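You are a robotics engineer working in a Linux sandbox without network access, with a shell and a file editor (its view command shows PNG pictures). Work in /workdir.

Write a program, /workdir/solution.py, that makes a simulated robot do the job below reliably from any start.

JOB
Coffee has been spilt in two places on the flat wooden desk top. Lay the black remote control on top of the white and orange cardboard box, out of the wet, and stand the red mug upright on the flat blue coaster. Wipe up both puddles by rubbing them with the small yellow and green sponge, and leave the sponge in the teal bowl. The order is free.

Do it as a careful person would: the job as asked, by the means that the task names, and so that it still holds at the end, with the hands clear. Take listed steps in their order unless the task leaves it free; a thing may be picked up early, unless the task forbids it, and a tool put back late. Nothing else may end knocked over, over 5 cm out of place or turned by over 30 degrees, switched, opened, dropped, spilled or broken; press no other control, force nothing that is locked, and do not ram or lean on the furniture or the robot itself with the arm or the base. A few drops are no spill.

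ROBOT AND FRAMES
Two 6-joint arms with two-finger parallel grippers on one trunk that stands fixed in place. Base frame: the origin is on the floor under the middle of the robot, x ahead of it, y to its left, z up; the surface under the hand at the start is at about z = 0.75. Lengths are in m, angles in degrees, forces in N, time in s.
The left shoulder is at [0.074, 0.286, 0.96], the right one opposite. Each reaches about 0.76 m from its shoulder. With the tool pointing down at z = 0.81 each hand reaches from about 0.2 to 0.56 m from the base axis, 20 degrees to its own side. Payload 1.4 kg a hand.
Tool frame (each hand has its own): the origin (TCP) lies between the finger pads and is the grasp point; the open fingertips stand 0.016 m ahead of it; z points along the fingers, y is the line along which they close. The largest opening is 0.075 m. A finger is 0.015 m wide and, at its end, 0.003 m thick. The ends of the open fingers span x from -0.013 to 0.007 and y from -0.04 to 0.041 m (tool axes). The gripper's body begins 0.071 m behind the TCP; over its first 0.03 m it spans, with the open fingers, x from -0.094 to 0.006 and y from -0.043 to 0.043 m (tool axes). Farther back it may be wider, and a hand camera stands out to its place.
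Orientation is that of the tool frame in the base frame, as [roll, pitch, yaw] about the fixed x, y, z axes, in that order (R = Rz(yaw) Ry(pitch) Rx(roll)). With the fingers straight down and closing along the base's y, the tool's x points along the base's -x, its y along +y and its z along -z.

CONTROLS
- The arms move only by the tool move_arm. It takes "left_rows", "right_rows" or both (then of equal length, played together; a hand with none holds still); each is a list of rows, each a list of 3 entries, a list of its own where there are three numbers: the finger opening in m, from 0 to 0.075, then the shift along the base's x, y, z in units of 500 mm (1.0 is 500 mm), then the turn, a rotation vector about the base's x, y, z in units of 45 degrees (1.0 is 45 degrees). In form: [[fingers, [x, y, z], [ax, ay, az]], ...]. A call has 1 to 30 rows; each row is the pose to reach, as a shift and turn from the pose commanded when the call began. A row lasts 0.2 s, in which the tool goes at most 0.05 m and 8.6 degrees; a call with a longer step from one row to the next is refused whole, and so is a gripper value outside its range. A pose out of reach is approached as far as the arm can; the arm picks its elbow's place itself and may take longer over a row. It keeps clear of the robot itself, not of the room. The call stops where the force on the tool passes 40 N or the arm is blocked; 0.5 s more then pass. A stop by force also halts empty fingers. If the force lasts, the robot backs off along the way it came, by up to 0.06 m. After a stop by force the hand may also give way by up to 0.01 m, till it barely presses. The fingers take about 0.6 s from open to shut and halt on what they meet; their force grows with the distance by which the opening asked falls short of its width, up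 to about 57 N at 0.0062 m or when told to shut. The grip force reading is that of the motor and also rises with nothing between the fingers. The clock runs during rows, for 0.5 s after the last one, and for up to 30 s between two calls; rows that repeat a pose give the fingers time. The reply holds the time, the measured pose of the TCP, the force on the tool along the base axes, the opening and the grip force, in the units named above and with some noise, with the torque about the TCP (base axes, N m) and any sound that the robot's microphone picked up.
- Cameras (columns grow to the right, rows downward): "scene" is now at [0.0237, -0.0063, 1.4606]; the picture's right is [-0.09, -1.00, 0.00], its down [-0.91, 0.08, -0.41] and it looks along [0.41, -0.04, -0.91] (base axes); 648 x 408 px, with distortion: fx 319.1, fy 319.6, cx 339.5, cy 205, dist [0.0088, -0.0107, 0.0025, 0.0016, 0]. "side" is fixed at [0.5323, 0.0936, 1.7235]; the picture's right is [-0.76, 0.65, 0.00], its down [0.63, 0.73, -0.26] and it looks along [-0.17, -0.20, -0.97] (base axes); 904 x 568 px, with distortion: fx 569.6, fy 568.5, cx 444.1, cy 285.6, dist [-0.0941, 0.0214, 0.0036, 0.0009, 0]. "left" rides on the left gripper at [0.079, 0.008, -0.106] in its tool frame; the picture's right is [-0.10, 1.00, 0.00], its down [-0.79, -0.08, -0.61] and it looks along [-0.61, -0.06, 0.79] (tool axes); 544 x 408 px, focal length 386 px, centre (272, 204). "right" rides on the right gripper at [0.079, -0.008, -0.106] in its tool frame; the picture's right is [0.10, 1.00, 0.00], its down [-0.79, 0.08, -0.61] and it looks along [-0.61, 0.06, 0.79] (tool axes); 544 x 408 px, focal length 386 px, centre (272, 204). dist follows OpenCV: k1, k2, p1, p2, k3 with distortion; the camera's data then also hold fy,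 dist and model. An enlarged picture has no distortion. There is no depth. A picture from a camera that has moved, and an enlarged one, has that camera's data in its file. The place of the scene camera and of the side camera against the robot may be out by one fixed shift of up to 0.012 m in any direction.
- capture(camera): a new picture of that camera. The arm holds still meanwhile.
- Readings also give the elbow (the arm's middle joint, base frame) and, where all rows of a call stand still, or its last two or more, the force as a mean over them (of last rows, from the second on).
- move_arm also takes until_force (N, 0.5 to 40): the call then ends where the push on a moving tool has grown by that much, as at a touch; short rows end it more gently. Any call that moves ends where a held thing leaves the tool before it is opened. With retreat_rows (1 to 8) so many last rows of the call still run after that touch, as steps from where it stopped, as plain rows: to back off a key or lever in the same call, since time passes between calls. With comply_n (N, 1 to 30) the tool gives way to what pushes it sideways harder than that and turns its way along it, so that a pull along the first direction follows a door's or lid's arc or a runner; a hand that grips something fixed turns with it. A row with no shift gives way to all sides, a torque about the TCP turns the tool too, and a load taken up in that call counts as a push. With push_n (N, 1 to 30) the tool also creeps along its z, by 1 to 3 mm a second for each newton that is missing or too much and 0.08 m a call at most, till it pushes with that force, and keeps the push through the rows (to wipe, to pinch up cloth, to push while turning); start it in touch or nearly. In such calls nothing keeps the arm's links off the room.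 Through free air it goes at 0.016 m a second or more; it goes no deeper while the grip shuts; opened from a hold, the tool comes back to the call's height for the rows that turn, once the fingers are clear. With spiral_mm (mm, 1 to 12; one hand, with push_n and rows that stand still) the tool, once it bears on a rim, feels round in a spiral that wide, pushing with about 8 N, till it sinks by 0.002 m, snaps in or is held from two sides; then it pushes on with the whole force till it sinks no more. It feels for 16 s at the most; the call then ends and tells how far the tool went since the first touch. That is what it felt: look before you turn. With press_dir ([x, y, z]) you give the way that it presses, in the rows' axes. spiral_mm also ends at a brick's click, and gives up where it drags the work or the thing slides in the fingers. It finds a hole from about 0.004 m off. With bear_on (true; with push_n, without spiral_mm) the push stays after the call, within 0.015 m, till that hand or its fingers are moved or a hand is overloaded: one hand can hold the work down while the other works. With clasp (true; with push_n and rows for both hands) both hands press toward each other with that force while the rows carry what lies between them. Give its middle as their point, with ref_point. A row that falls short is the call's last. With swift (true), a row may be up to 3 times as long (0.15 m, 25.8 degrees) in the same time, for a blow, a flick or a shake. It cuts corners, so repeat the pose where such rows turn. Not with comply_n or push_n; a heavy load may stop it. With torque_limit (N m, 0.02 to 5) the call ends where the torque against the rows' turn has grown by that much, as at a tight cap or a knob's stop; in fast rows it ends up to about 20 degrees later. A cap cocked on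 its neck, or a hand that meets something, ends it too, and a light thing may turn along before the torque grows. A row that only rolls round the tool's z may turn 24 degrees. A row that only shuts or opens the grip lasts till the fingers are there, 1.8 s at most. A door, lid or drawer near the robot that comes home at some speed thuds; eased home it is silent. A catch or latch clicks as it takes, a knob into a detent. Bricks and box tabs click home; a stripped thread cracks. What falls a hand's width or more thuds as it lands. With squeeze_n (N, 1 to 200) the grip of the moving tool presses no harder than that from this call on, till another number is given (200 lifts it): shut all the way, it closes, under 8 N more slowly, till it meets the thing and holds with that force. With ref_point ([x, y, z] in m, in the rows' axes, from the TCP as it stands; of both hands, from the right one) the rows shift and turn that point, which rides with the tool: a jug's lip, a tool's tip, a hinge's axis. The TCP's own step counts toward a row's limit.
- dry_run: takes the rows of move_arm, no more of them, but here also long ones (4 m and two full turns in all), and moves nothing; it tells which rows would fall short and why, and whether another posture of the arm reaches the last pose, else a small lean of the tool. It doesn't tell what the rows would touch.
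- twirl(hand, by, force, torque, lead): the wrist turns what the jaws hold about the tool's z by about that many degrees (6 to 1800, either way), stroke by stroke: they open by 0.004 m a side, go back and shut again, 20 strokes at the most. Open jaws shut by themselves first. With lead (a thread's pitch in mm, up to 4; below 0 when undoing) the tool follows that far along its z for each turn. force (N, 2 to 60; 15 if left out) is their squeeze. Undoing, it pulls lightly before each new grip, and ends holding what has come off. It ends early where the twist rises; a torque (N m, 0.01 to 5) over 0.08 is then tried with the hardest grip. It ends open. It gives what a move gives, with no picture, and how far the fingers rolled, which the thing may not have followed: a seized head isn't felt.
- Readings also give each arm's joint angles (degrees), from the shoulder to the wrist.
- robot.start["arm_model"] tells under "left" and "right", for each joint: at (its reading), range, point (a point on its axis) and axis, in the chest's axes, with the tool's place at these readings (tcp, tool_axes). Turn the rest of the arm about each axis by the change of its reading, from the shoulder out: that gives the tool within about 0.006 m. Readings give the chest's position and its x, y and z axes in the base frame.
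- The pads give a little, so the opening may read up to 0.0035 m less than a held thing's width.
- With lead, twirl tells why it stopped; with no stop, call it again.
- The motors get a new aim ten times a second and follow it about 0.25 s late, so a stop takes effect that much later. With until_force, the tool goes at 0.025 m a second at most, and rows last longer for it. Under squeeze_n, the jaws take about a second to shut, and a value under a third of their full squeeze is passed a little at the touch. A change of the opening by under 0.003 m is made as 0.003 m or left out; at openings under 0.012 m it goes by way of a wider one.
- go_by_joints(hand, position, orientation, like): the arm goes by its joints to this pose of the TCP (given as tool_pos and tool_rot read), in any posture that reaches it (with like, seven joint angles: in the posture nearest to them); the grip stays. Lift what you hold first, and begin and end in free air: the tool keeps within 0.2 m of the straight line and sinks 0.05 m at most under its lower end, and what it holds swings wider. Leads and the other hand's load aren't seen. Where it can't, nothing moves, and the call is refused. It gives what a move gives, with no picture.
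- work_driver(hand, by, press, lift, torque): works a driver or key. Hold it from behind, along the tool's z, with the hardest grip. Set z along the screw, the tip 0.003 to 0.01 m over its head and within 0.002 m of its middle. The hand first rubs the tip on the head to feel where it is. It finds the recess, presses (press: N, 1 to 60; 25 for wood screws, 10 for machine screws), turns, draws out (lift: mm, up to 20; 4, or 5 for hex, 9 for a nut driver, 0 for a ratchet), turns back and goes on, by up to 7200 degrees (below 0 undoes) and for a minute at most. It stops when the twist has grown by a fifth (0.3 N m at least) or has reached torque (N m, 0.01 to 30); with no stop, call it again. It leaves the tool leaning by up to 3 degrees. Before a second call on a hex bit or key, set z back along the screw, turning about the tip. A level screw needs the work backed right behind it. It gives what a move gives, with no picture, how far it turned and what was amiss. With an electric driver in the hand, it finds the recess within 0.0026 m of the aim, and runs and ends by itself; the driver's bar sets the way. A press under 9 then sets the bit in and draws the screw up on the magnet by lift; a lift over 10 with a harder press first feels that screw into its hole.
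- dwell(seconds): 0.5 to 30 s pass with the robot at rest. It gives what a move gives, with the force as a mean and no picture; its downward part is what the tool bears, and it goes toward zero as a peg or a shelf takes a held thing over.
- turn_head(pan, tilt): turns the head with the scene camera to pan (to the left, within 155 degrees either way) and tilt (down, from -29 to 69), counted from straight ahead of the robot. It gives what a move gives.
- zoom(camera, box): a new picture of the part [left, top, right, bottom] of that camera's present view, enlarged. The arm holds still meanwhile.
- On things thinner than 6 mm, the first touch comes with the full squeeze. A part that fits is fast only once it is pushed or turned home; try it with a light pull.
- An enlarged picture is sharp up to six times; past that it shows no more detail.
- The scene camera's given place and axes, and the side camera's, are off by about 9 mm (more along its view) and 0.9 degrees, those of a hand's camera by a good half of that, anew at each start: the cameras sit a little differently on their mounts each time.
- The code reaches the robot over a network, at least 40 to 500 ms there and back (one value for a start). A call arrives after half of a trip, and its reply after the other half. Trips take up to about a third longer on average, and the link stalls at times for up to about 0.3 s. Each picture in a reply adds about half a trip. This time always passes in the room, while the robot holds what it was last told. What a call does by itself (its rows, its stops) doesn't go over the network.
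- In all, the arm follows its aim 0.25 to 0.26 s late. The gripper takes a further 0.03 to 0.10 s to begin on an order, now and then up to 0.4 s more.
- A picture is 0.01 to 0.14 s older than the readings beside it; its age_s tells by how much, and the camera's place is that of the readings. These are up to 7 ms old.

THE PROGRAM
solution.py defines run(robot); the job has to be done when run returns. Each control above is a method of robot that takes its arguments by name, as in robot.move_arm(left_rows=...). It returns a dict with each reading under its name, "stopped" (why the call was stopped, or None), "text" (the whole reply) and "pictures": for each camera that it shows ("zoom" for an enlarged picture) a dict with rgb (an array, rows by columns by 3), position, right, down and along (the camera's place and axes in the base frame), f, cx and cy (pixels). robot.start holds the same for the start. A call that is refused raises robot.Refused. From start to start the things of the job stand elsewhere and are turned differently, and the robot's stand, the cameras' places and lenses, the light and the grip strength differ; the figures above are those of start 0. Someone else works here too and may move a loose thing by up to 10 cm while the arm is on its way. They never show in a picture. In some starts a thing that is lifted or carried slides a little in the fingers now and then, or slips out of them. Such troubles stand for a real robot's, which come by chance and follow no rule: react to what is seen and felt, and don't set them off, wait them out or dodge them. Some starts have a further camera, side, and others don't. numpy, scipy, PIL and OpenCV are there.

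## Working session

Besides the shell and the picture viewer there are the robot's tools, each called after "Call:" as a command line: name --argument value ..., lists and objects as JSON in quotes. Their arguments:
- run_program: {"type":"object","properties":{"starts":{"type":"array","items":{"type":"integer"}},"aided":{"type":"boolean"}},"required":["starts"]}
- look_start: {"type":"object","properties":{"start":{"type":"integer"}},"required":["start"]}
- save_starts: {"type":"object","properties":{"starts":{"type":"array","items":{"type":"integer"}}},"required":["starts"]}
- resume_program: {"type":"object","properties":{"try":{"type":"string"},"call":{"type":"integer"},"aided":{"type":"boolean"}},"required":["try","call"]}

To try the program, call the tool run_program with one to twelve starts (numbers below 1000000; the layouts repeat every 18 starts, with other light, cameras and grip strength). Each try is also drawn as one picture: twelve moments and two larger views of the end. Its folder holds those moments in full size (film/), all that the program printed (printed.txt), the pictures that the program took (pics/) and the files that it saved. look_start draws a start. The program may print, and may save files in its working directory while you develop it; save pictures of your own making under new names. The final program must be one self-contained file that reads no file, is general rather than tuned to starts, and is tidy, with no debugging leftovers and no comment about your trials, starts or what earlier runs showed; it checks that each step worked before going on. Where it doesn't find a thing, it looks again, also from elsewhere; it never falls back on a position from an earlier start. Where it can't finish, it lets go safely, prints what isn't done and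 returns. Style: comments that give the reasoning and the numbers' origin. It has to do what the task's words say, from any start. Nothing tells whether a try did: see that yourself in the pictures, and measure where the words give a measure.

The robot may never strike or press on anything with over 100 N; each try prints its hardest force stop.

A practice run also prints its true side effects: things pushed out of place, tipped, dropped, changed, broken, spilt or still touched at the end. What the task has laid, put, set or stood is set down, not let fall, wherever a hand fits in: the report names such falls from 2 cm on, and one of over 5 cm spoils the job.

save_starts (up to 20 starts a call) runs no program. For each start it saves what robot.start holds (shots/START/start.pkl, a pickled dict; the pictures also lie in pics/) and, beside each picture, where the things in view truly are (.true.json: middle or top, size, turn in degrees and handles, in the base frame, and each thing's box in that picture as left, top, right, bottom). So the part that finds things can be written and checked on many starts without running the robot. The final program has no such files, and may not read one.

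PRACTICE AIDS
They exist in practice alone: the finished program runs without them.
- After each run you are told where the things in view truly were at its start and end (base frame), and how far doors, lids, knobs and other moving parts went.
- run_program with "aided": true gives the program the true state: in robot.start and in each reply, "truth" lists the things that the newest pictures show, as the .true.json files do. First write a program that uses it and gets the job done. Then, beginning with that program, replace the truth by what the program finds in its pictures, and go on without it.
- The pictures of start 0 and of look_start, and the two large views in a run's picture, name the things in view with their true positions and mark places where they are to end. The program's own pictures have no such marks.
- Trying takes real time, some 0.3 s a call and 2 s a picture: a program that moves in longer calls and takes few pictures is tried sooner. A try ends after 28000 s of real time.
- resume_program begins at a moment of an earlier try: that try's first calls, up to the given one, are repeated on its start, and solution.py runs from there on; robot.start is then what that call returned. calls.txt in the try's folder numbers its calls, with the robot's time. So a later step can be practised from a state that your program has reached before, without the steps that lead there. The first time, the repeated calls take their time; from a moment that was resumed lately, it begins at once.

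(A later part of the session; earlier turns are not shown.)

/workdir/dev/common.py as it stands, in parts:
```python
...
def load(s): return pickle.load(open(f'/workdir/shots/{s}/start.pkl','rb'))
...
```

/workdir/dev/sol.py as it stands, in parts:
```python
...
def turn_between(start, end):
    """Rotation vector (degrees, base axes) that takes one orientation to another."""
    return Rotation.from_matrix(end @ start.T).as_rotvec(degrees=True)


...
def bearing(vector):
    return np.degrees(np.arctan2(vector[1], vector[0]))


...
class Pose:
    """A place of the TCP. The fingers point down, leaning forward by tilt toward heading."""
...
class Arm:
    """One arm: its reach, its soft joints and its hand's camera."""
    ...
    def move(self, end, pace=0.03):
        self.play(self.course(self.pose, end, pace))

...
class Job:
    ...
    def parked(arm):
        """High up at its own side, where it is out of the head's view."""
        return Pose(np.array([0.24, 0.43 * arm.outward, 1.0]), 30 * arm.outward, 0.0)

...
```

```bash
cd /workdir && cat dev/sv.py dev/common.py dev/replay.py dev/chg.py dev/sk.py dev/tl.py; cat dev/edit.py; ls runs/015_start46; cat runs/015_start46/printed.txt | head -60
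```

```text
"""sv.py RUN call...: things after the survey at these calls, drawn, with truth"""
import sys; from replay import *
run=sys.argv[1]; calls=list(map(int,sys.argv[2:])); ims=[]; labs=[]
def hook(S,R):
    g=S.Desk.survey
    def survey(self,view=None,names=S.NAMES):
        view=view or self.overview(); i=R.i; s=g(self,view,names)
        if i in calls:
            T=truth_at(R.L,R.i)
            print(i,'nearer %.3f'%self.nearer)
            for n,t in self.things.items():
                tr=true_thing(S,T,n) if n!='wallet' else None
                print('  ',n,'*' if n in s else ' ',t.foot.round(3),round(t.yaw),'%.2f'%t.support,'' if tr is None else f'true {tr.foot.round(3)} {tr.yaw:.0f} d{((t.foot-tr.foot)*1000).round()}')
            im=(255*(view.rgb/255.)**.7).astype(np.uint8); im[view.hidden>0]=im[view.hidden>0]*0.85+(0,0,35)
            ims.append(draw(S,view,list(self.things.values()),im)); labs.append(i)
        return s
    S.Desk.survey=survey
replay(run,max(calls)+1,hook=hook)
sheet(ims,min(len(ims),2),'/workdir/dev/a.png',labs)
import pickle, json, glob, os, numpy as np, cv2
def load(s): return pickle.load(open(f'/workdir/shots/{s}/start.pkl','rb'))
def truth(s):
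    T={}
    for f in glob.glob(f'/workdir/shots/{s}/pics/*.true.json'):
        for t in json.load(open(f))['things']: T.setdefault(t['name'],t)
    return T
def sheet(ims,cols,path,labels=None):
    h=max(i.shape[0] for i in ims); w=max(i.shape[1] for i in ims)
    rows=(len(ims)+cols-1)//cols
    out=np.zeros((rows*h,cols*w,3),np.uint8)
    for k,i in enumerate(ims):
        i=np.ascontiguousarray(i).copy()
        if labels: cv2.putText(i,str(labels[k]),(4,18),0,0.6,(255,255,0),2)
        r,c=divmod(k,cols); out[r*h:r*h+i.shape[0],c*w:c*w+i.shape[1]]=i
    cv2.imwrite(path,out[...,::-1])
from scipy.spatial.transform import Rotation as Rot
from scipy.optimize import least_squares
np.set_printoptions(precision=4,suppress=True,linewidth=170)
def cam(p):
    K=np.array([[p['f'],0,p['cx']],[0,p.get('fy',p['f']),p['cy']],[0,0,1.]])
    return K,np.array(p.get('dist',np.zeros(5)),float),Rot.from_matrix(np.array([p['right'],p['down'],p['along']]).T).as_matrix(),np.array(p['position'],float)
def ray(p,uv):
    K,D,R,c=cam(p); n=cv2.undistortPoints(np.array(uv,float).reshape(-1,1,2),K,D).reshape(-1,2)
    return c,np.c_[n,np.ones(len(n))]@R.T
def proj(p,X,R=None,c=None):
    K,D,R0,c0=cam(p); R=R0 if R is None else R; c=c0 if c is None else c
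    return cv2.projectPoints((np.array(X,float).reshape(-1,3)-c)@R,np.zeros(3),np.zeros(3),K,D)[0].reshape(-1,2)
def true_thing(S,T,name):
    key={'mug':'mug','coaster':'printed coaster','box':'thermal box','remote':'remote control','bowl':'food bowl','sponge':'sponge'}[name]
    t=T[key]; c=np.array(t['centre'],float); shape=getattr(S,name.upper())
    if name=='sponge':
        k=np.array(t['corners'])[:,:2]; e=[k[1]-k[0],k[2]-k[1]]; e=max(e,key=np.linalg.norm)
        return S.Thing(shape,np.r_[c[:2],c[2]-0.016],S.bearing(e))
    yaw=t['yaw']+(90 if name=='remote' else 0); c[2]=t['foot_top_z'][0]
    if name=='mug': c=c-0.019*S.along(yaw)
    return S.Thing(shape,c,yaw)
def draw(S,view,things,im=None,lean=None,pivot=None,col=(255,0,255)):
    im=(255*(view.rgb/255.)**0.7).astype(np.uint8) if im is None else im
    for t in things:
        P=S.outline(view,t)[0]
        if t.shape is S.MUG: P=np.vstack([P,t.handle()])
        if lean is not None: P=(P-pivot)@S.turn(lean)+pivot
        for q in view.project(P):
            if np.abs(q).max()<5000: cv2.circle(im,(int(round(q[0])),int(round(q[1]))),1,col,-1)
    return im
"""replay RUN: runs the run's own solution.py against its log; records every refine() result"""
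import sys,types; from common import *
class Done(Exception): pass
class Fake:
    class Refused(Exception): pass
    def __init__(s,L,stop): s.L=[e for e in L]; s.i=0; s.start=L[0][2]; s.stop=stop
    def __getattr__(s,name):
        def call(**kw):
            s.i+=1
            while s.i<len(s.L) and s.L[s.i][0]=='note': s.i+=1
            if s.i>=len(s.L) or s.i>s.stop: raise Done()
            n,k,r=s.L[s.i]
            if n!=name: print('diverged at',s.i,n,name); raise Done()
            return r
        return call
def module(path):
    S=types.ModuleType('S'); sys.modules['S']=S; exec(compile(open(path).read(),path,'exec'),S.__dict__); return S
def replay(run,stop=9999,path=None,hook=None):
    L=pickle.load(open(f'/workdir/runs/{run}/log.pkl','rb'))
    S=module(path or f'/workdir/runs/{run}/solution.py'); R=Fake(L,stop); fits=[]
    f0=S.refine
    def refine(view,guess,*a,**k):
        out=f0(view,guess,*a,**k); fits.append((R.i,view,guess,k,out)); return out
    S.refine=refine
    if hook: hook(S,R)
    job=S.Job.__new__(S.Job)
    try: job.__init__(R); job.work()
    except (Done,S.Setback): pass
    return S,L,job,fits
def truth_at(L,i):
    T={}
    for n,k,r in L[:i+1]:
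        if isinstance(r,dict):
            for t in r.get('truth') or []: T[t['name']]=t
    return T
"""every has_changed==True in these runs: which thing, and the truth"""
from replay import *
import io,contextlib
ims=[];labs=[]
for run in sys.argv[1:]:
    out=[]
    def hook(S,R):
        f=S.Desk.has_changed; g=S.Desk.survey; last={}
        def survey(self,view=None,names=S.NAMES):
            view=view or self.overview(); last['v']=view; last['s']=g(self,view,names); return last['s']
        def hc(self,*a):
            before=dict(self.things); r=f(self,*a)
            if r:
                T=truth_at(R.L,R.i); v=last['v']; ch=[n for n in before if n not in self.things or S.level_gap(before[n].foot,self.things[n].foot)>.012]
                out.append(f'{run} {R.i} '+str([(n,before[n].foot.round(3),(self.things[n].foot.round(3),round(float(self.things[n].support),2)) if n in self.things else 'gone',true_thing(S,T,n).foot.round(3) if n!='wallet' else 0) for n in ch]))
                im=(255*(v.rgb/255.)**.7).astype(np.uint8); im[v.hidden>0]=im[v.hidden>0]*0.75+(0,0,60)
                im=draw(S,v,[before[n] for n in ch],im,col=(0,255,0)); ims.append(draw(S,v,[self.things[n] for n in ch if n in self.things],im)); labs.append(f'{run[-2:]}:{R.i}')
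            return r
        S.Desk.has_changed=hc; S.Desk.survey=survey
    with contextlib.redirect_stdout(io.StringIO()): replay(run,hook=hook)
    print('\n'.join(out))
if ims: sheet(ims[:4],min(len(ims),2),'a.png',labs)
"""sk.py RUNS: every sink() with its steps: descent/lag (mm); and the offsets"""
import sys,io,contextlib; from replay import *
for run in sys.argv[1:]:
    out=[]
    def hook(S,R):
        f=S.Arm.sink; p=S.Arm.play
        def sink(self,floor,give,step):
            rec=[]; i0=R.i; z=[self.pos[2]]
            def play(s,poses):
                p(s,poses); rec.append('%d/%d'%(round((z[0]-s.pos[2])*1000),round((s.pos[2]-s.aim_pos[2])*1000))); z[0]=s.pos[2]
            S.Arm.play=play
            try: r=f(self,floor,give,step)
            finally: S.Arm.play=p
            what=self.load.name if self.load else '-'
            extra=''
            if self.load:
                extra='foot %.3f'%self.carried().foot[2]
            else: extra='over %d'%round((self.pos[2]-floor)*1000)
            out.append(f"{run[-2:]}:{i0} {self.side[0]} {what[:3]} r{S.level_gap(self.pos,self.base):.2f} {'T' if r else 'f'} {extra} off{(self.offset*1000).round().astype(int).tolist()} "+' '.join(rec))
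            return r
        S.Arm.sink=sink
    with contextlib.redirect_stdout(io.StringIO()): replay(run,hook=hook)
    print('\n'.join(out),flush=True)
import sys; from common import *
run=sys.argv[1]; L=pickle.load(open(f'/workdir/runs/{run}/log.pkl','rb')); a=int(sys.argv[2]); b=int(sys.argv[3])
aim={s:np.array(L[0][2][s+'_tool_pos']) for s in('left','right')}; last={}
short={'mug':'mug','remote control':'rem','sponge':'spo','thermal box':'box','printed coaster':'coa','food bowl':'bowl','leather wallet':'wal'}
for i,(n,k,r) in enumerate(L):
    out=''
    if n=='move_arm':
        s='left' if 'left_rows' in k else 'right'; rows=k[s+'_rows']; p=np.array(r[s+'_tool_pos']); aim[s]=aim[s]+0.5*np.array(rows[-1][1])
        R=Rot.from_euler('xyz',r[s+'_tool_rot'],degrees=True).as_matrix()
        out=f"{r['time']:.0f}s {s[0]} n{len(rows)} {p.round(3)} lag{((p-aim[s])*1000).round().astype(int)} h{np.degrees(np.arctan2(R[1,1],R[0,1]))-90:.0f} t{np.degrees(np.arccos(-R[2,2])):.0f} w{r[s+'_width']*1000:.1f} g{r[s+'_gripper_force']:.0f} F{np.round(r[s+'_force']).astype(int)} {(r['stopped'] or '')[:60]}"
        ex=[l for l in r['text'].split('\n') if not l.startswith(('left','right','chest','head','time','stopped'))]
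        if ex: out+=str(ex)
        if r['stopped']: aim[s]=p
    elif n in('capture','zoom'): out=n[0]+':'+k['camera']
    else: out=n
    for t in (r.get('truth') or []) if isinstance(r,dict) else []:
        if t['name'] in short:
            v=(tuple(t['centre']),t.get('yaw'),t.get('tilt'))
            if last.get(t['name'])!=v: out+=f" {short[t['name']]}{list(v[0])},{v[1]},{v[2]}"; last[t['name']]=v
    if a<=i<=b: print(i,out)
def sub(path,old,new,count=1):
    path='/workdir/src/'+path
    s=open(path).read(); assert s.count(old)>=1,(path,old); open(path,'w').write(s.replace(old,new,count))
def between(path,start,end,new):
    path='/workdir/src/'+path
    s=open(path).read(); a=s.index(start); b=s.index(end,a) if end else len(s); open(path,'w').write(s[:a]+new+s[b:])
calls.txt
film
film.png
log.pkl
pics
printed.txt
solution.py
While laying the remote on the box: the left arm was stopped: out of reach.
While wiping up the coffee: something has been moved.
While wiping up the coffee: something has been moved.
While wiping up the coffee: something has been moved.
While wiping up the coffee: something has been moved.
While wiping up the coffee: something has been moved.
While wiping up the coffee: something has been moved.
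Not done: wiping up the coffee.
```

```bash
cd /workdir/dev && python tl.py 015_start46 60 135 | cut -c1-260
```

```text
60 84s l n1 [0.473 0.047 0.77 ] lag[ 3 -3 13] h2 t25 w65.9 g0 F[0 0 5] 
61 86s l n2 [0.474 0.044 0.77 ] lag[ 4 -6 13] h2 t26 w41.6 g53 F[ 1 -3  5]  rem[0.49, 0.046, 0.76],-90.0,0
62 88s l n5 [0.468 0.047 0.801] lag[ -6   4 -14] h2 t23 w41.6 g53 F[-4  2 -3]  rem[0.484, 0.05, 0.79],-90.0,3
63 88s l n1 [0.473 0.044 0.812] lag[ -7   3 -16] h2 t25 w41.6 g53 F[ 0  0 -4]  rem[0.489, 0.047, 0.802],-89.0,2
64 z:scene rem[0.49, 0.047, 0.802],-89.0,2
65 96s l n20 [0.486 0.206 0.884] lag[-2 -1  0] h83 t25 w41.6 g53 F[-8  2 -2]  rem[0.487, 0.219, 0.877],-9.0,2
66 96s l n1 [0.486 0.206 0.884] lag[-2 -1  0] h83 t25 w41.6 g53 F[-6  2 -2]  rem[0.487, 0.22, 0.876],-9.0,2
67 z:scene
68 98s l n1 [0.482 0.209 0.875] lag[-1 -2 -4] h83 t25 w41.6 g53 F[ 3 -2 -1]  rem[0.483, 0.223, 0.867],-9.0,2
69 99s l n1 [0.482 0.21  0.871] lag[-1 -1 -3] h83 t25 w41.6 g53 F[-1  0 -1]  rem[0.484, 0.224, 0.863],-9.0,2
70 100s l n1 [0.481 0.21  0.867] lag[-2 -1 -3] h83 t25 w41.6 g53 F[ 3 -2  0]  rem[0.482, 0.224, 0.859],-9.0,2
71 101s l n1 [0.483 0.21  0.865] lag[ 0 -1  1] h83 t25 w41.6 g53 F[ 0 -1  1]  rem[0.484, 0.224, 0.858],-9.0,2
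72 102s l n1 [0.482 0.211 0.859] lag[-1 -1  0] h83 t25 w41.6 g53 F[ 4 -1  0]  rem[0.483, 0.224, 0.851],-9.0,2
73 102s l n1 [0.483 0.21  0.858] lag[ 0 -1  4] h83 t25 w41.6 g53 F[-2  1  1]  rem[0.484, 0.224, 0.85],-9.0,2
74 103s l n1 [0.482 0.21  0.853] lag[ 0 -1  3] h83 t25 w41.6 g52 F[-1  0  0]  rem[0.483, 0.224, 0.845],-9.0,2
75 104s l n1 [0.482 0.21  0.848] lag[ 0 -2  3] h83 t25 w41.6 g53 F[-1  0  1]  rem[0.483, 0.224, 0.84],-9.0,2
76 105s l n1 [0.482 0.21  0.842] lag[ 0 -2  3] h83 t25 w41.6 g53 F[1 0 1]  rem[0.483, 0.224, 0.835],-9.0,2
77 106s l n1 [0.482 0.21  0.837] lag[ 0 -2  3] h83 t25 w41.6 g53 F[1 0 1]  rem[0.483, 0.224, 0.829],-9.0,2
78 107s l n1 [0.482 0.21  0.832] lag[ 1 -1  3] h83 t25 w41.6 g53 F[ 0 -1  0]  rem[0.484, 0.224, 0.825],-9.0,2
79 108s l n1 [0.482 0.21  0.831] lag[ 1 -2  7] h83 t25 w41.6 g53 F[ 2 -1  3]  rem[0.484, 0.224, 0.824],-9.0,2
80 108s l n1 [0.483 0.21  0.83 ] lag[ 2 -2 11] h83 t25 w41.6 g53 F[ 4 -1  6]  rem[0.484, 0.224, 0.823],-9.0,2
81 z:scene
82 111s l n1 [0.483 0.209 0.83 ] lag[ 0 -1  4] h83 t25 w41.6 g53 F[-8  2  0]  rem[0.484, 0.224, 0.823],-9.0,0
83 112s l n2 [0.484 0.209 0.831] lag[ 1 -1  4] h83 t25 w65.6 g0 F[-2  0  1] 
84 113s l n4 [0.479 0.197 0.863] lag[-2  1 -8] h83 t25 w65.6 g0 F[-5  2 -2] 
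85 114s l n1 [0.48  0.197 0.878] lag[-2  1 -7] h83 t25 w65.6 g0 F[ 2 -2 -3] 
86 119s l n20 [0.24  0.43  0.998] lag[ 0  0 -2] h30 t1 w74.6 g0 F[ 0  0 -2] 
87 z:scene
88 z:scene
89 z:scene
90 128s l n13 [0.318 0.38  0.98 ] lag[-2  0  0] h-40 t0 w74.6 g0 F[-3 -1 -1] 
91 c:left
92 131s l n1 [0.318 0.38  0.98 ] lag[-2  0  0] h-40 t0 w74.6 g0 F[-3  0 -1] 
93 134s l n13 [0.241 0.428 0.997] lag[ 1 -2 -3] h29 t1 w74.6 g0 F[ 0  0 -2] 
94 139s l n17 [0.463 0.111 0.938] lag[-12   8   4] h77 t19 w65.6 g0 F[-9  6 -3] 
95 140s l n1 [0.463 0.111 0.936] lag[-12   9   3] h77 t19 w65.6 g0 F[-5  2 -1] 
96 144s l n17 [0.24  0.429 0.992] lag[-12   8  -4] h30 t1 w74.6 g0 F[-1 -3 -4] 
97 z:scene
98 z:scene
99 z:scene
100 152s l n13 [0.32  0.38  0.976] lag[-13   9  -1] h-39 t0 w74.6 g0 F[-5  0 -2] 
101 c:left
102 155s l n1 [0.32  0.38  0.976] lag[-12   9  -1] h-40 t0 w74.6 g0 F[-4  1 -2] 
103 158s l n13 [0.241 0.428 0.993] lag[-11   7  -4] h29 t0 w74.6 g0 F[ 1  0 -1] 
104 162s r n14 [ 0.256 -0.118  0.889] lag[ 0 -1  1] h-20 t10 w75.0 g0 F[-1 -3 -1] 
105 z:scene
106 165s r n1 [ 0.256 -0.118  0.889] lag[ 0 -1  1] h-20 t10 w75.0 g0 F[-2 -3 -1] 
107 168s r n14 [ 0.239 -0.429  0.997] lag[-1  1 -3] h-30 t1 w75.0 g0 F[-1  2 -3] 
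108 z:scene
109 z:scene
110 z:scene
111 176s l n13 [0.319 0.379 0.975] lag[-13   7  -1] h-40 t0 w74.6 g0 F[-5  0 -3] 
112 c:left
113 179s l n1 [0.319 0.379 0.975] lag[-13   7  -1] h-40 t0 w74.6 g0 F[-3  0 -2] 
114 182s l n13 [0.242 0.428 0.993] lag[-11   7  -4] h29 t0 w74.6 g0 F[ 0 -1 -2] 
115 185s r n14 [ 0.255 -0.117  0.888] lag[-1  0  1] h-20 t10 w75.0 g0 F[-2 -2  0] 
116 z:scene
117 188s r n1 [ 0.255 -0.117  0.889] lag[-1  0  1] h-20 t10 w75.0 g0 F[-1 -2  0] 
118 192s r n14 [ 0.24  -0.429  0.996] lag[ 0  1 -4] h-30 t0 w75.0 g0 F[-1  1 -2] 
119 z:scene
120 z:scene
121 z:scene
122 200s l n13 [0.319 0.379 0.975] lag[-13   8  -1] h-39 t0 w74.6 g0 F[-4  0 -2] 
123 c:left
124 203s l n1 [0.319 0.379 0.976] lag[-13   8  -1] h-39 t0 w74.6 g0 F[-4  0 -2] 
125 206s l n13 [0.241 0.428 0.992] lag[-11   7  -4] h29 t0 w74.6 g0 F[ 0 -1 -2] 
126 207s l n1 [0.24  0.43  1.001] lag[-11   7  -3] h30 t0 w74.6 g0 F[-1 -2 -3] 
127 211s r n14 [ 0.255 -0.117  0.887] lag[-1  0 -1] h-20 t10 w75.0 g0 F[-3 -5 -1] 
128 z:scene
129 214s r n1 [ 0.255 -0.117  0.887] lag[-1  0 -1] h-20 t10 w75.0 g0 F[-2 -3  0] 
130 217s r n14 [ 0.24  -0.428  0.998] lag[ 0  2 -2] h-30 t0 w75.0 g0 F[-1  2 -1] 
131 z:scene
132 z:scene
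133 z:scene
134 226s l n13 [0.318 0.381 0.983] lag[-12   8  -1] h-39 t1 w74.6 g0 F[-2 -1 -2] 
135 c:left
```

```bash
cd /workdir/dev && python sv.py 015_start46 103 105 114 115 116
```

```text
While laying the remote on the box: the left arm was stopped: out of reach.
105 nearer -0.015
   sponge   [ 0.311 -0.137  0.75 ] -20 0.79 true [ 0.332 -0.132  0.75 ] 160 d[-21.  -5.   0.]
   coaster * [0.62  0.216 0.753] -54 1.00 true [0.634 0.221 0.753] 127 d[-14.  -5.   0.]
   wallet * [ 0.644 -0.046  0.75 ] 54 0.76 
   bowl   [ 0.477 -0.223  0.75 ] 0 0.83 true [ 0.499 -0.217  0.75 ] 154 d[-22.  -6.   0.]
   mug * [0.621 0.223 0.768] 52 0.84 true [0.634 0.227 0.767] 57 d[-13.  -4.   1.]
   remote * [0.47  0.221 0.813] 81 0.97 true [0.484 0.224 0.813] 81 d[-14.  -3.   0.]
While wiping up the coffee: something has been moved.
116 nearer -0.015
   sponge   [ 0.311 -0.137  0.75 ] -20 0.80 true [ 0.332 -0.132  0.75 ] 160 d[-21.  -5.   0.]
   coaster * [0.62  0.216 0.753] -54 1.00 true [0.634 0.221 0.753] 127 d[-14.  -5.   0.]
   wallet * [ 0.644 -0.046  0.75 ] 54 0.77 
   bowl   [ 0.477 -0.223  0.75 ] 0 0.83 true [ 0.499 -0.217  0.75 ] 154 d[-22.  -6.   0.]
   mug * [0.621 0.223 0.768] 52 0.83 true [0.634 0.227 0.767] 57 d[-13.  -4.   1.]
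   remote * [0.47  0.221 0.813] 81 0.97 true [0.484 0.224 0.813] 81 d[-14.  -3.   0.]
While wiping up the coffee: something has been moved.
```

```bash
cd /workdir/dev && python sv.py 015_start46 67 81 87 91
```

```text
67 nearer -0.015
   coaster   [0.62  0.216 0.753] -54 1.00 true [0.634 0.221 0.753] 127 d[-14.  -5.   0.]
   bowl * [ 0.477 -0.223  0.75 ] 0 0.82 true [ 0.499 -0.217  0.75 ] 154 d[-22.  -6.   0.]
   sponge * [ 0.311 -0.137  0.75 ] -20 0.80 true [ 0.332 -0.132  0.75 ] 160 d[-21.  -5.   0.]
   wallet * [ 0.644 -0.046  0.75 ] 54 0.76 
   box * [0.46  0.233 0.753] 83 0.48 true [0.474 0.236 0.753] 84 d[-14.  -3.   0.]
   mug   [0.621 0.223 0.768] 52 0.85 true [0.634 0.227 0.767] 57 d[-13.  -4.   1.]
81 nearer -0.015
   coaster * [0.62  0.216 0.753] -54 0.62 true [0.634 0.221 0.753] 127 d[-14.  -5.   0.]
   bowl * [ 0.477 -0.223  0.75 ] 0 0.82 true [ 0.499 -0.217  0.75 ] 154 d[-22.  -6.   0.]
   sponge * [ 0.311 -0.137  0.75 ] -20 0.80 true [ 0.332 -0.132  0.75 ] 160 d[-21.  -5.   0.]
   wallet * [ 0.644 -0.046  0.75 ] 54 0.76 
   box   [0.46  0.233 0.753] 83 0.48 true [0.474 0.236 0.753] 84 d[-14.  -3.   0.]
   mug   [0.621 0.223 0.768] 52 0.85 true [0.634 0.227 0.767] 57 d[-13.  -4.   1.]
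87 nearer -0.015
   coaster * [0.62  0.216 0.753] -54 1.00 true [0.634 0.221 0.753] 127 d[-14.  -5.   0.]
   bowl * [ 0.477 -0.223  0.75 ] 0 0.83 true [ 0.499 -0.217  0.75 ] 154 d[-22.  -6.   0.]
   sponge * [ 0.311 -0.137  0.75 ] -20 0.80 true [ 0.332 -0.132  0.75 ] 160 d[-21.  -5.   0.]
   wallet * [ 0.644 -0.046  0.75 ] 54 0.78 
   box   [0.46  0.233 0.753] 83 0.48 true [0.474 0.236 0.753] 84 d[-14.  -3.   0.]
   mug * [0.621 0.223 0.768] 52 0.86 true [0.634 0.227 0.767] 57 d[-13.  -4.   1.]
   remote * [0.47  0.221 0.813] 81 0.97 true [0.484 0.224 0.813] 81 d[-14.  -3.   0.]
91 nearer -0.015
   coaster   [0.62  0.216 0.753] -54 1.00 true [0.634 0.221 0.753] 127 d[-14.  -5.   0.]
   bowl   [ 0.477 -0.223  0.75 ] 0 0.83 true [ 0.499 -0.217  0.75 ] 154 d[-22.  -6.   0.]
   sponge   [ 0.311 -0.137  0.75 ] -20 0.80 true [ 0.332 -0.132  0.75 ] 160 d[-21.  -5.   0.]
   wallet   [ 0.644 -0.046  0.75 ] 54 0.78 
   box * [0.435 0.234 0.753] 84 0.46 true [0.474 0.236 0.753] 84 d[-39.  -2.   0.]
   mug   [0.621 0.223 0.768] 52 0.86 true [0.634 0.227 0.767] 57 d[-13.  -4.   1.]
   remote   [0.47  0.221 0.813] 81 0.97 true [0.484 0.224 0.813] 81 d[-14.  -3.   0.]
```

View /workdir/dev/a.png

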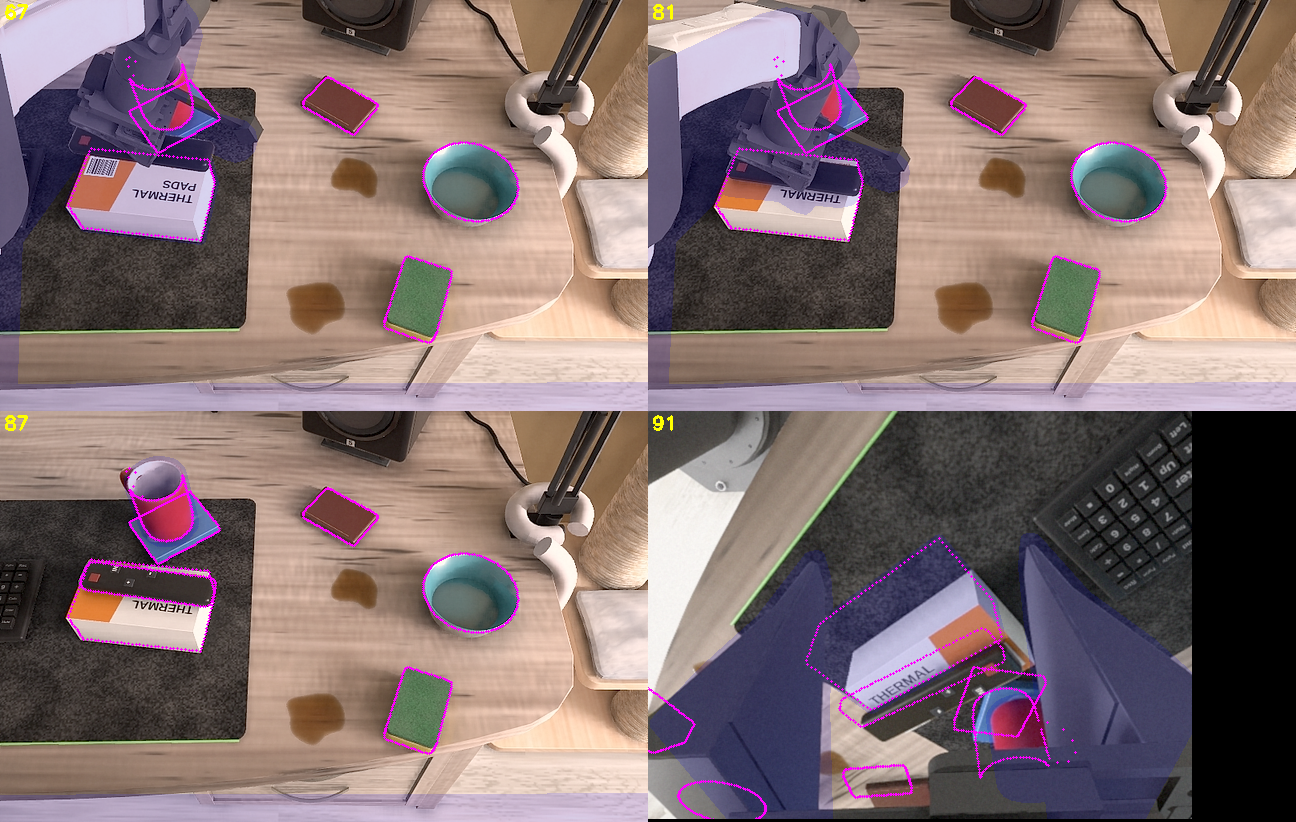

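```bash
cd /workdir/dev && cat ../runs/015_start43/printed.txt; python - <<'E'
from common import *
L=pickle.load(open('/workdir/runs/015_start43/log.pkl','rb'))
for i,(n,k,r) in enumerate(L):
    if n=='move_arm' and 'out of reach' in r['text']:
        s='left' if 'left_rows' in k else 'right'
        print(i,s,len(k[s+'_rows']),r[s+'_tool_pos'],r[s+'_tool_rot'],r[s+'_joint angles'],r[s+'_elbow'])
        print([l for l in r['text'].split('\n') if 'reach' in l])
E
python tl.py 015_start43 5 40 | cut -c1-200
```

```text
While standing the mug on the coaster: the left arm was stopped: out of reach.
While wiping up the coffee: the right arm was stopped: out of reach.
  STOP 210.5 stopped in row 2 (right hand): the held thing left the tool; the comma
While wiping up the coffee: the right arm was stopped: out of reach.
  STOP 240.7 stopped in row 2 (right hand): the held thing left the tool; the comma
While wiping up the coffee: the right arm was stopped: out of reach.
All is done.
20 left 1 [0.2944, 0.1312, 0.8766] [-178.9, 55.5, -140.9] [58.5, 12.6, 0.0, 124.2, 52.1, 145.0, 101.5] [0.1009, 0.234, 1.2181]
["left hand out of reach, approached as far as the arm can: row 1 (row 1: the arm would meet the robot's body; short by 0.008 m and 0.0 degrees)"]
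124 right 1 [0.291, -0.1885, 0.7877] [179.7, 20.1, -174.0] [26.8, 7.5, 0.0, 146.1, 7.4, 96.7, 19.6] [0.109, -0.275, 1.2219]
["right hand out of reach, approached as far as the arm can: row 1 (row 1: the arm would meet the robot's body; short by 0.003 m and 0.0 degrees)"]
145 right 1 [0.2918, -0.1872, 0.7739] [179.8, 15.3, -173.5] [26.0, 13.7, 0.0, 142.2, 9.6, 94.9, 18.9] [0.134, -0.2641, 1.2159]
["right hand out of reach, approached as far as the arm can: row 1 (row 1: the arm would meet the robot's body; short by 0.006 m and 0.0 degrees)"]
167 right 1 [0.2908, -0.1881, 0.7738] [179.8, 15.2, -173.9] [25.8, 13.6, 0.0, 142.3, 9.7, 94.9, 19.1] [0.1338, -0.2641, 1.217]
["right hand out of reach, approached as far as the arm can: row 1 (row 1: the arm would meet the robot's body; short by 0.005 m and 0.0 degrees)"]
5 c:left
6 7s r n1 [ 0.3   -0.141  0.982] lag[0 1 0] h0 t0 w75.1 g0 F[6 2 2] 
7 10s r n12 [ 0.24  -0.428  0.995] lag[ 0  2 -5] h-30 t1 w75.1 g0 F[ 0  0 -2] 
8 c:right
9 z:scene
10 z:scene
11 z:scene
12 20s l n15 [0.287 0.076 0.92 ] lag[-2  0 -3] h38 t10 w50.0 g0 F[-2  4 -2] 
13 z:scene
14 c:left
15 25s l n11 [0.299 0.13  0.889] lag[ 0 -1  2] h38 t55 w50.0 g0 F[ 1 -2  1] 
16 c:left
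17 26s l n1 [0.296 0.128 0.889] lag[ 2 -2  2] h38 t55 w50.0 g0 F[2 1 0] 
18 27s l n1 [0.294 0.132 0.881] lag[ 1 -2  2] h38 t56 w50.0 g0 F[ 2 -1  1] 
19 28s l n1 [0.294 0.131 0.877] lag[ 1 -1  6] h38 t56 w50.0 g0 F[-1  0  2] 
20 29s l n1 [0.294 0.131 0.877] lag[ 1 -1 14] h38 t56 w50.0 g0 F[-2  0  2] 
21 30s l n1 [0.292 0.135 0.88 ] lag[-1  3  9] h38 t56 w50.0 g0 F[ 0  2 -1] 
22 33s l n13 [0.237 0.432 0.998] lag[-2  1 11] h30 t1 w75.1 g0 F[-2 -3 -3] 
23 z:scene
24 41s l n15 [0.267 0.066 0.922] lag[-2  1 11] h37 t10 w50.0 g0 F[-3  6 -2] 
25 z:scene
26 c:left
27 46s l n11 [0.339 0.074 0.887] lag[-2  4 12] h38 t56 w50.0 g0 F[-2  5  0] 
28 c:left
29 47s l n1 [0.338 0.073 0.887] lag[-1  2 12] h38 t56 w50.0 g0 F[0 2 0] 
30 48s l n1 [0.34  0.071 0.88 ] lag[-1  2 13] h38 t56 w50.0 g0 F[0 2 0]  wal[0.613, -0.087, 0.757],None,None
31 49s l n1 [0.342 0.068 0.874] lag[ 0  0 15] h38 t56 w50.0 g0 F[ 1 -2  2] 
32 50s l n1 [0.341 0.07  0.865] lag[ 1 -1 15] h38 t56 w50.0 g0 F[-1 -2  3] 
33 51s l n1 [0.339 0.072 0.857] lag[ 0 -1 14] h38 t56 w50.0 g0 F[1 0 2] 
34 52s l n1 [0.34  0.07  0.849] lag[ 0 -1 14] h38 t56 w50.0 g0 F[0 2 2] 
35 53s l n1 [0.341 0.07  0.842] lag[ 1 -1 15] h38 t56 w50.0 g0 F[-2  3  1] 
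36 54s l n1 [0.341 0.071 0.84 ] lag[ 2 -2 15] h38 t56 w50.0 g0 F[0 0 2] 
37 55s l n2 [0.34  0.072 0.839] lag[ 0  0 15] h38 t56 w8.5 g58 F[-1  2  2]  mug[0.325, 0.124, 0.802],90.0,1
38 57s l n4 [0.336 0.075 0.87 ] lag[-3  2 -1] h38 t56 w8.1 g58 F[ 0  0 -5]  mug[0.321, 0.126, 0.831],90.0,1
39 58s l n1 [0.339 0.072 0.884] lag[-3  1 -2] h38 t56 w8.1 g58 F[ 1  0 -5]  mug[0.324, 0.121, 0.843],90.0,1
40 z:scene
```

```bash
cd /workdir && ls dev; grep -l dry_run dev/*.py; python - <<'E'
import pickle,numpy as np
s=pickle.load(open('shots/0/start.pkl','rb'))
print(s['arm_model'])
E
```

```text
a.png
b.png
build.sh
chg.py
colstat.py
common.py
edit.py
expA.py
fingerfit.py
hand.pkl
hf.py
kin.py
mic.py
mk.sh
probe_head.py
rec.py
replay.py
show.py
sk.py
sl.py
sol.py
sv.py
t1.py
t10.py
t11.py
t12.py
t13.py
t14.py
t15.py
t16.py
t17.py
t18.py
t19.py
t2.py
t20.py
t21.py
t22.py
t23.py
t24.py
t25.py
t3.py
t4.py
t5.py
t6.py
t7.py
t8.py
t9.py
tl.py
z_dev.py
dev/sol.py
{'left': {'at': [43.61, 16.23, 0.0, 80.23, 83.35, 89.38, 43.41], 'range': [[-148.0, 173.0], [-88.0, 118.0], [0.0, 0.0], [2.0, 175.0], [-88.0, 88.0], [2.0, 178.0], [-118.0, 118.0]], 'point': [[0.06, 0.3, -0.0409], [0.0745, 0.2862, 0.0], [0.0745, 0.2862, 0.0], [0.1279, 0.2353, 0.2535], [0.309, 0.0627, 0.2855], [0.3378, 0.0353, 0.2117], [0.3091, 0.0622, 0.1762]], 'axis': [[0.0, 0.0, -1.0], [0.6897, 0.7241, 0.0], [0.0, 0.0, 0.0], [0.6897, 0.7241, 0.0], [0.6897, 0.7241, 0.0], [0.7241, -0.6897, 0.0032], [0.0051, 0.01, 0.9999]], 'slides': [False, False, False, False, False, False, False], 'tcp': [0.2644, 0.0611, 0.0455], 'tool_axes': [[-1.0, 0.0035, 0.0051], [0.0034, 0.9999, -0.01], [-0.0051, -0.01, -0.9999]]}, 'right': {'at': [11.04, 13.68, 0.0, 88.56, 77.58, 89.62, 11.07], 'range': [[-148.0, 173.0], [-88.0, 118.0], [0.0, 0.0], [2.0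, 175.0], [-88.0, 88.0], [2.0, 178.0], [-118.0, 118.0]], 'point': [[0.06, -0.3, -0.0409], [0.0796, -0.2961, 0.0], [0.0796, -0.2961, 0.0], [0.1409, -0.2842, 0.2565], [0.3884, -0.2359, 0.2632], [0.4274, -0.2283, 0.1893], [0.3887, -0.2356, 0.1539]], 'axis': [[0.0, 0.0, 1.0], [-0.1915, 0.9815, 0.0], [0.0, 0.0, 0.0], [-0.1915, 0.9815, 0.0], [-0.1915, 0.9815, 0.0], [-0.9815, -0.1915, -0.003], [0.0017, 0.0072, -1.0]], 'slides': [False, False, False, False, False, False, False], 'tcp': [0.3449, -0.2347, 0.0228], 'tool_axes': [[-1.0, 0.0005, -0.0017], [0.0005, 1.0, 0.0072], [0.0017, 0.0072, -1.0]]}}
```

```bash
cd /workdir && cat dev/mk.sh dev/build.sh dev/z_dev.py dev/rec.py; cat > dev/probe_body.py <<'E'

def run(robot):
    import pickle
    rng = np.random.default_rng(1)
    out = []
    arms = [Arm(robot, s) for s in ("left", "right")]
    for arm in arms:
        arm.move(Job.parked(arm))
    for arm in arms:
        for k in range(170):
            y = rng.uniform(-0.05, 0.35) * arm.outward
            z = rng.uniform(0.765, 0.92)
            tilt = rng.uniform(5, 56)
            heading = bearing(np.array([0.3, y, 0]) - arm.base) + rng.uniform(-100, 100)
            poses = [Pose(np.array([x, y, z]), heading, tilt) for x in np.arange(0.40, 0.165, -0.008)]
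            rows = [[0.06, ((p.pos - arm.aim_pos) / 0.5).tolist(), (turn_between(arm.aim_axes, p.axes) / 45).tolist()] for p in poses]
            try:
                r = robot.dry_run(**{arm.side + "_rows": rows})
                out.append((arm.side, y, z, heading, tilt, r["text"]))
            except robot.Refused as e:
                out.append((arm.side, y, z, heading, tilt, "REFUSED " + str(e)))
    pickle.dump(out, open("body.pkl", "wb"))
    for o in out[:3]: print(o)
E
bash dev/build.sh; cat dev/sol.py dev/probe_body.py > solution.py
```

```text
#!/bin/bash
cd /workdir; bash dev/build.sh; cat dev/sol.py dev/rec.py dev/z_dev.py > solution.py; python3 -m py_compile solution.py; date
#!/bin/bash
cd /workdir; cat src/[a-y]_*.py > dev/sol.py


_run=run
def run(robot):
    robot=Rec(robot)
    try: _run(robot)
    finally: robot.save()


# ---- development only
import pickle
class Rec:
    def __init__(s,robot): s._r=robot; s.start=robot.start; s.Refused=robot.Refused; s.log=[('start',{},robot.start)]
    def __getattr__(s,name):
        f=getattr(s._r,name)
        def call(**kw):
            r=f(**kw); s.log.append((name,kw,r))
            if r.get('stopped'): print('  STOP',r['time'],r['stopped'][:70])
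            return r
        return call
    def note(s,*a): s.log.append(('note',{},a))
    def save(s): pickle.dump(s.log,open('log.pkl','wb'))
def true_thing(T,name):
    key={'mug':'mug','coaster':'printed coaster','box':'thermal box','remote':'remote control','bowl':'food bowl','sponge':'sponge'}[name]
    t=[t for t in T if t['name']==key][0]; c=np.array(t['centre'],float); shape=globals()[name.upper()]
    if name=='sponge':
        k=np.array(t['corners'])[:,:2]; e=[k[1]-k[0],k[2]-k[1]]; e=max(e,key=np.linalg.norm)
        return Thing(shape,np.r_[c[:2],c[2]-0.016],bearing(e))
    yaw=t['yaw']+(90 if name=='remote' else 0); c[2]=t['foot_top_z'][0]
    if name=='mug': c=c-0.019*along(yaw)
    return Thing(shape,c,yaw)
def mm(v): return np.round(np.array(v)*1000,1)
```

Call:
run_program --starts '[43]' --aided true

```text
start 43: the program ran to its end; ended at 76 s after 342 calls; force stops 0; side effects: sponge was laid on the spill, not wiped over it; picture: runs/016_start43/film.png
truly, at the start (base frame, m): remote control middle [0.455, -0.005, 0.76], turned -83.0 degrees; thermal box middle [0.43, 0.17, 0.783], turned -90.0 degrees; mug middle [0.326, 0.126, 0.8], turned 87.0 degrees; printed coaster middle [0.574, 0.204, 0.76], turned 116.0 degrees; sponge middle [0.288, -0.182, 0.766]; food bowl middle [0.482, -0.246, 0.771], turned 88.0 degrees; remote control dimmer key middle [0.451, -0.015, 0.771], slid to -0.0 (shut 0.0, open 0.002); remote control brighter key middle [0.474, 0.006, 0.771], slid to -0.0 (shut 0.0, open 0.002); remote control input key middle [0.501, -0.009, 0.771], slid to -0.0 (shut 0.0, open 0.002); black keyboard mute key middle [0.4, 0.372, 0.774], slid to -0.0 (shut 0.0, open 0.004); black keyboard number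 pad enter key middle [0.419, 0.372, 0.774], slid to -0.0 (shut 0.0, open 0.004); remote control power key middle [0.521, 0.012, 0.771], slid to -0.0 (shut 0.0, open 0.002); black keyboard number pad dot key middle [0.4, 0.391, 0.774], slid to -0.0 (shut 0.0, open 0.004); black keyboard calc key middle [0.438, 0.373, 0.774], slid to -0.0 (shut 0.0, open 0.004); black keyboard number pad three key middle [0.419, 0.391, 0.774], slid to -0.0 (shut 0.0, open 0.004); black keyboard plus key middle [0.457, 0.373, 0.774], slid to -0.0 (shut 0.0, open 0.004)
truly, at the end (base frame, m): remote control middle [0.455, -0.005, 0.76], turned -83.0 degrees; thermal box middle [0.43, 0.17, 0.783], turned -90.0 degrees; mug middle [0.326, 0.126, 0.8], turned 87.0 degrees; printed coaster middle [0.574, 0.204, 0.76], turned 116.0 degrees; sponge middle [0.288, -0.182, 0.766]; food bowl middle [0.482, -0.246, 0.771], turned 88.0 degrees; gamepad right stick middle [0.302, 0.498, 0.799], turned to 0.0 degrees (shut -20.0, open 20.0); gamepad left stick middle [0.293, 0.541, 0.799], turned to 0.0 degrees (shut -20.0, open 20.0); gamepad pause key middle [0.324, 0.525, 0.791], slid to -0.0 (shut 0.0, open 0.002); gamepad middle [0.291, 0.519, 0.773], turned -78.0 degrees; gamepad cross key middle [0.31, 0.568, 0.791], slid to -0.0 (shut 0.0, open 0.002); black keyboard right key middle [0.399, 0.429, 0.774], slid to -0.0 (shut 0.0, open 0.004); black keyboard down key middle [0.398, 0.448, 0.774], slid to -0.0 (shut 0.0, open 0.004); black keyboard number pad zero key middle [0.399, 0.41, 0.774], slid to -0.0 (shut 0.0, open 0.004); black keyboard left key middle [0.398, 0.467, 0.774], slid to -0.0 (shut 0.0, open 0.004); black keyboard number pad dot key middle [0.4, 0.391, 0.774], slid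 to -0.0 (shut 0.0, open 0.004)
truly, parts that move: remote control dimmer key slides from 0 (shut) to 2 (open) mm: -0 at the start, -0 to -0 on the way, -0 at the end; remote control brighter key slides from 0 (shut) to 2 (open) mm: -0 at the start, -0 to -0 on the way, -0 at the end; remote control input key slides from 0 (shut) to 2 (open) mm: -0 at the start, -0 to -0 on the way, -0 at the end; black keyboard mute key slides from 0 (shut) to 4 (open) mm: -0 at the start, -0 to -0 on the way, -0 at the end; black keyboard number pad enter key slides from 0 (shut) to 4 (open) mm: -0 at the start, -0 to -0 on the way, -0 at the end; remote control power key slides from 0 (shut) to 2 (open) mm: -0 at the start, -0 to -0 on the way, -0 at the end; black keyboard number pad dot key slides from 0 (shut) to 4 (open) mm: -0 at the start, -0 to -0 on the way, -0 at the end; black keyboard calc key slides from 0 (shut) to 4 (open) mm: -0 at the start, -0 to -0 on the way, -0 at the end
('left', 0.15472864988010265, 0.91232187293052, np.float64(58.5260148116423), 12.352140248701321, 'every row is in reach')
('left', 0.07473258080419416, 0.8306155995907493, np.float64(-61.359210823405725), 47.21283228484253, "left hand would fall short: row 22, 23, 24, 25, 26, 27, 28, 29, 30 (row 22: the arm would meet the robot's body; short by 0.01 m and 0.0 degrees; no clear posture reaches the last pose from here)")
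('left', 0.16983747506922375, 0.7692716625526757, np.float64(-20.862699847749788), 43.429168542415134, "left hand would fall short: row 13, 14, 15, 16, 17, 18, 19, 20, 21, 22, 23, 24, 25, 26, 27, 28, 29, 30 (row 13: the arm would meet the robot's body; short by 0.007 m and 0.0 degrees; no clear posture reaches the last pose from here)")
```

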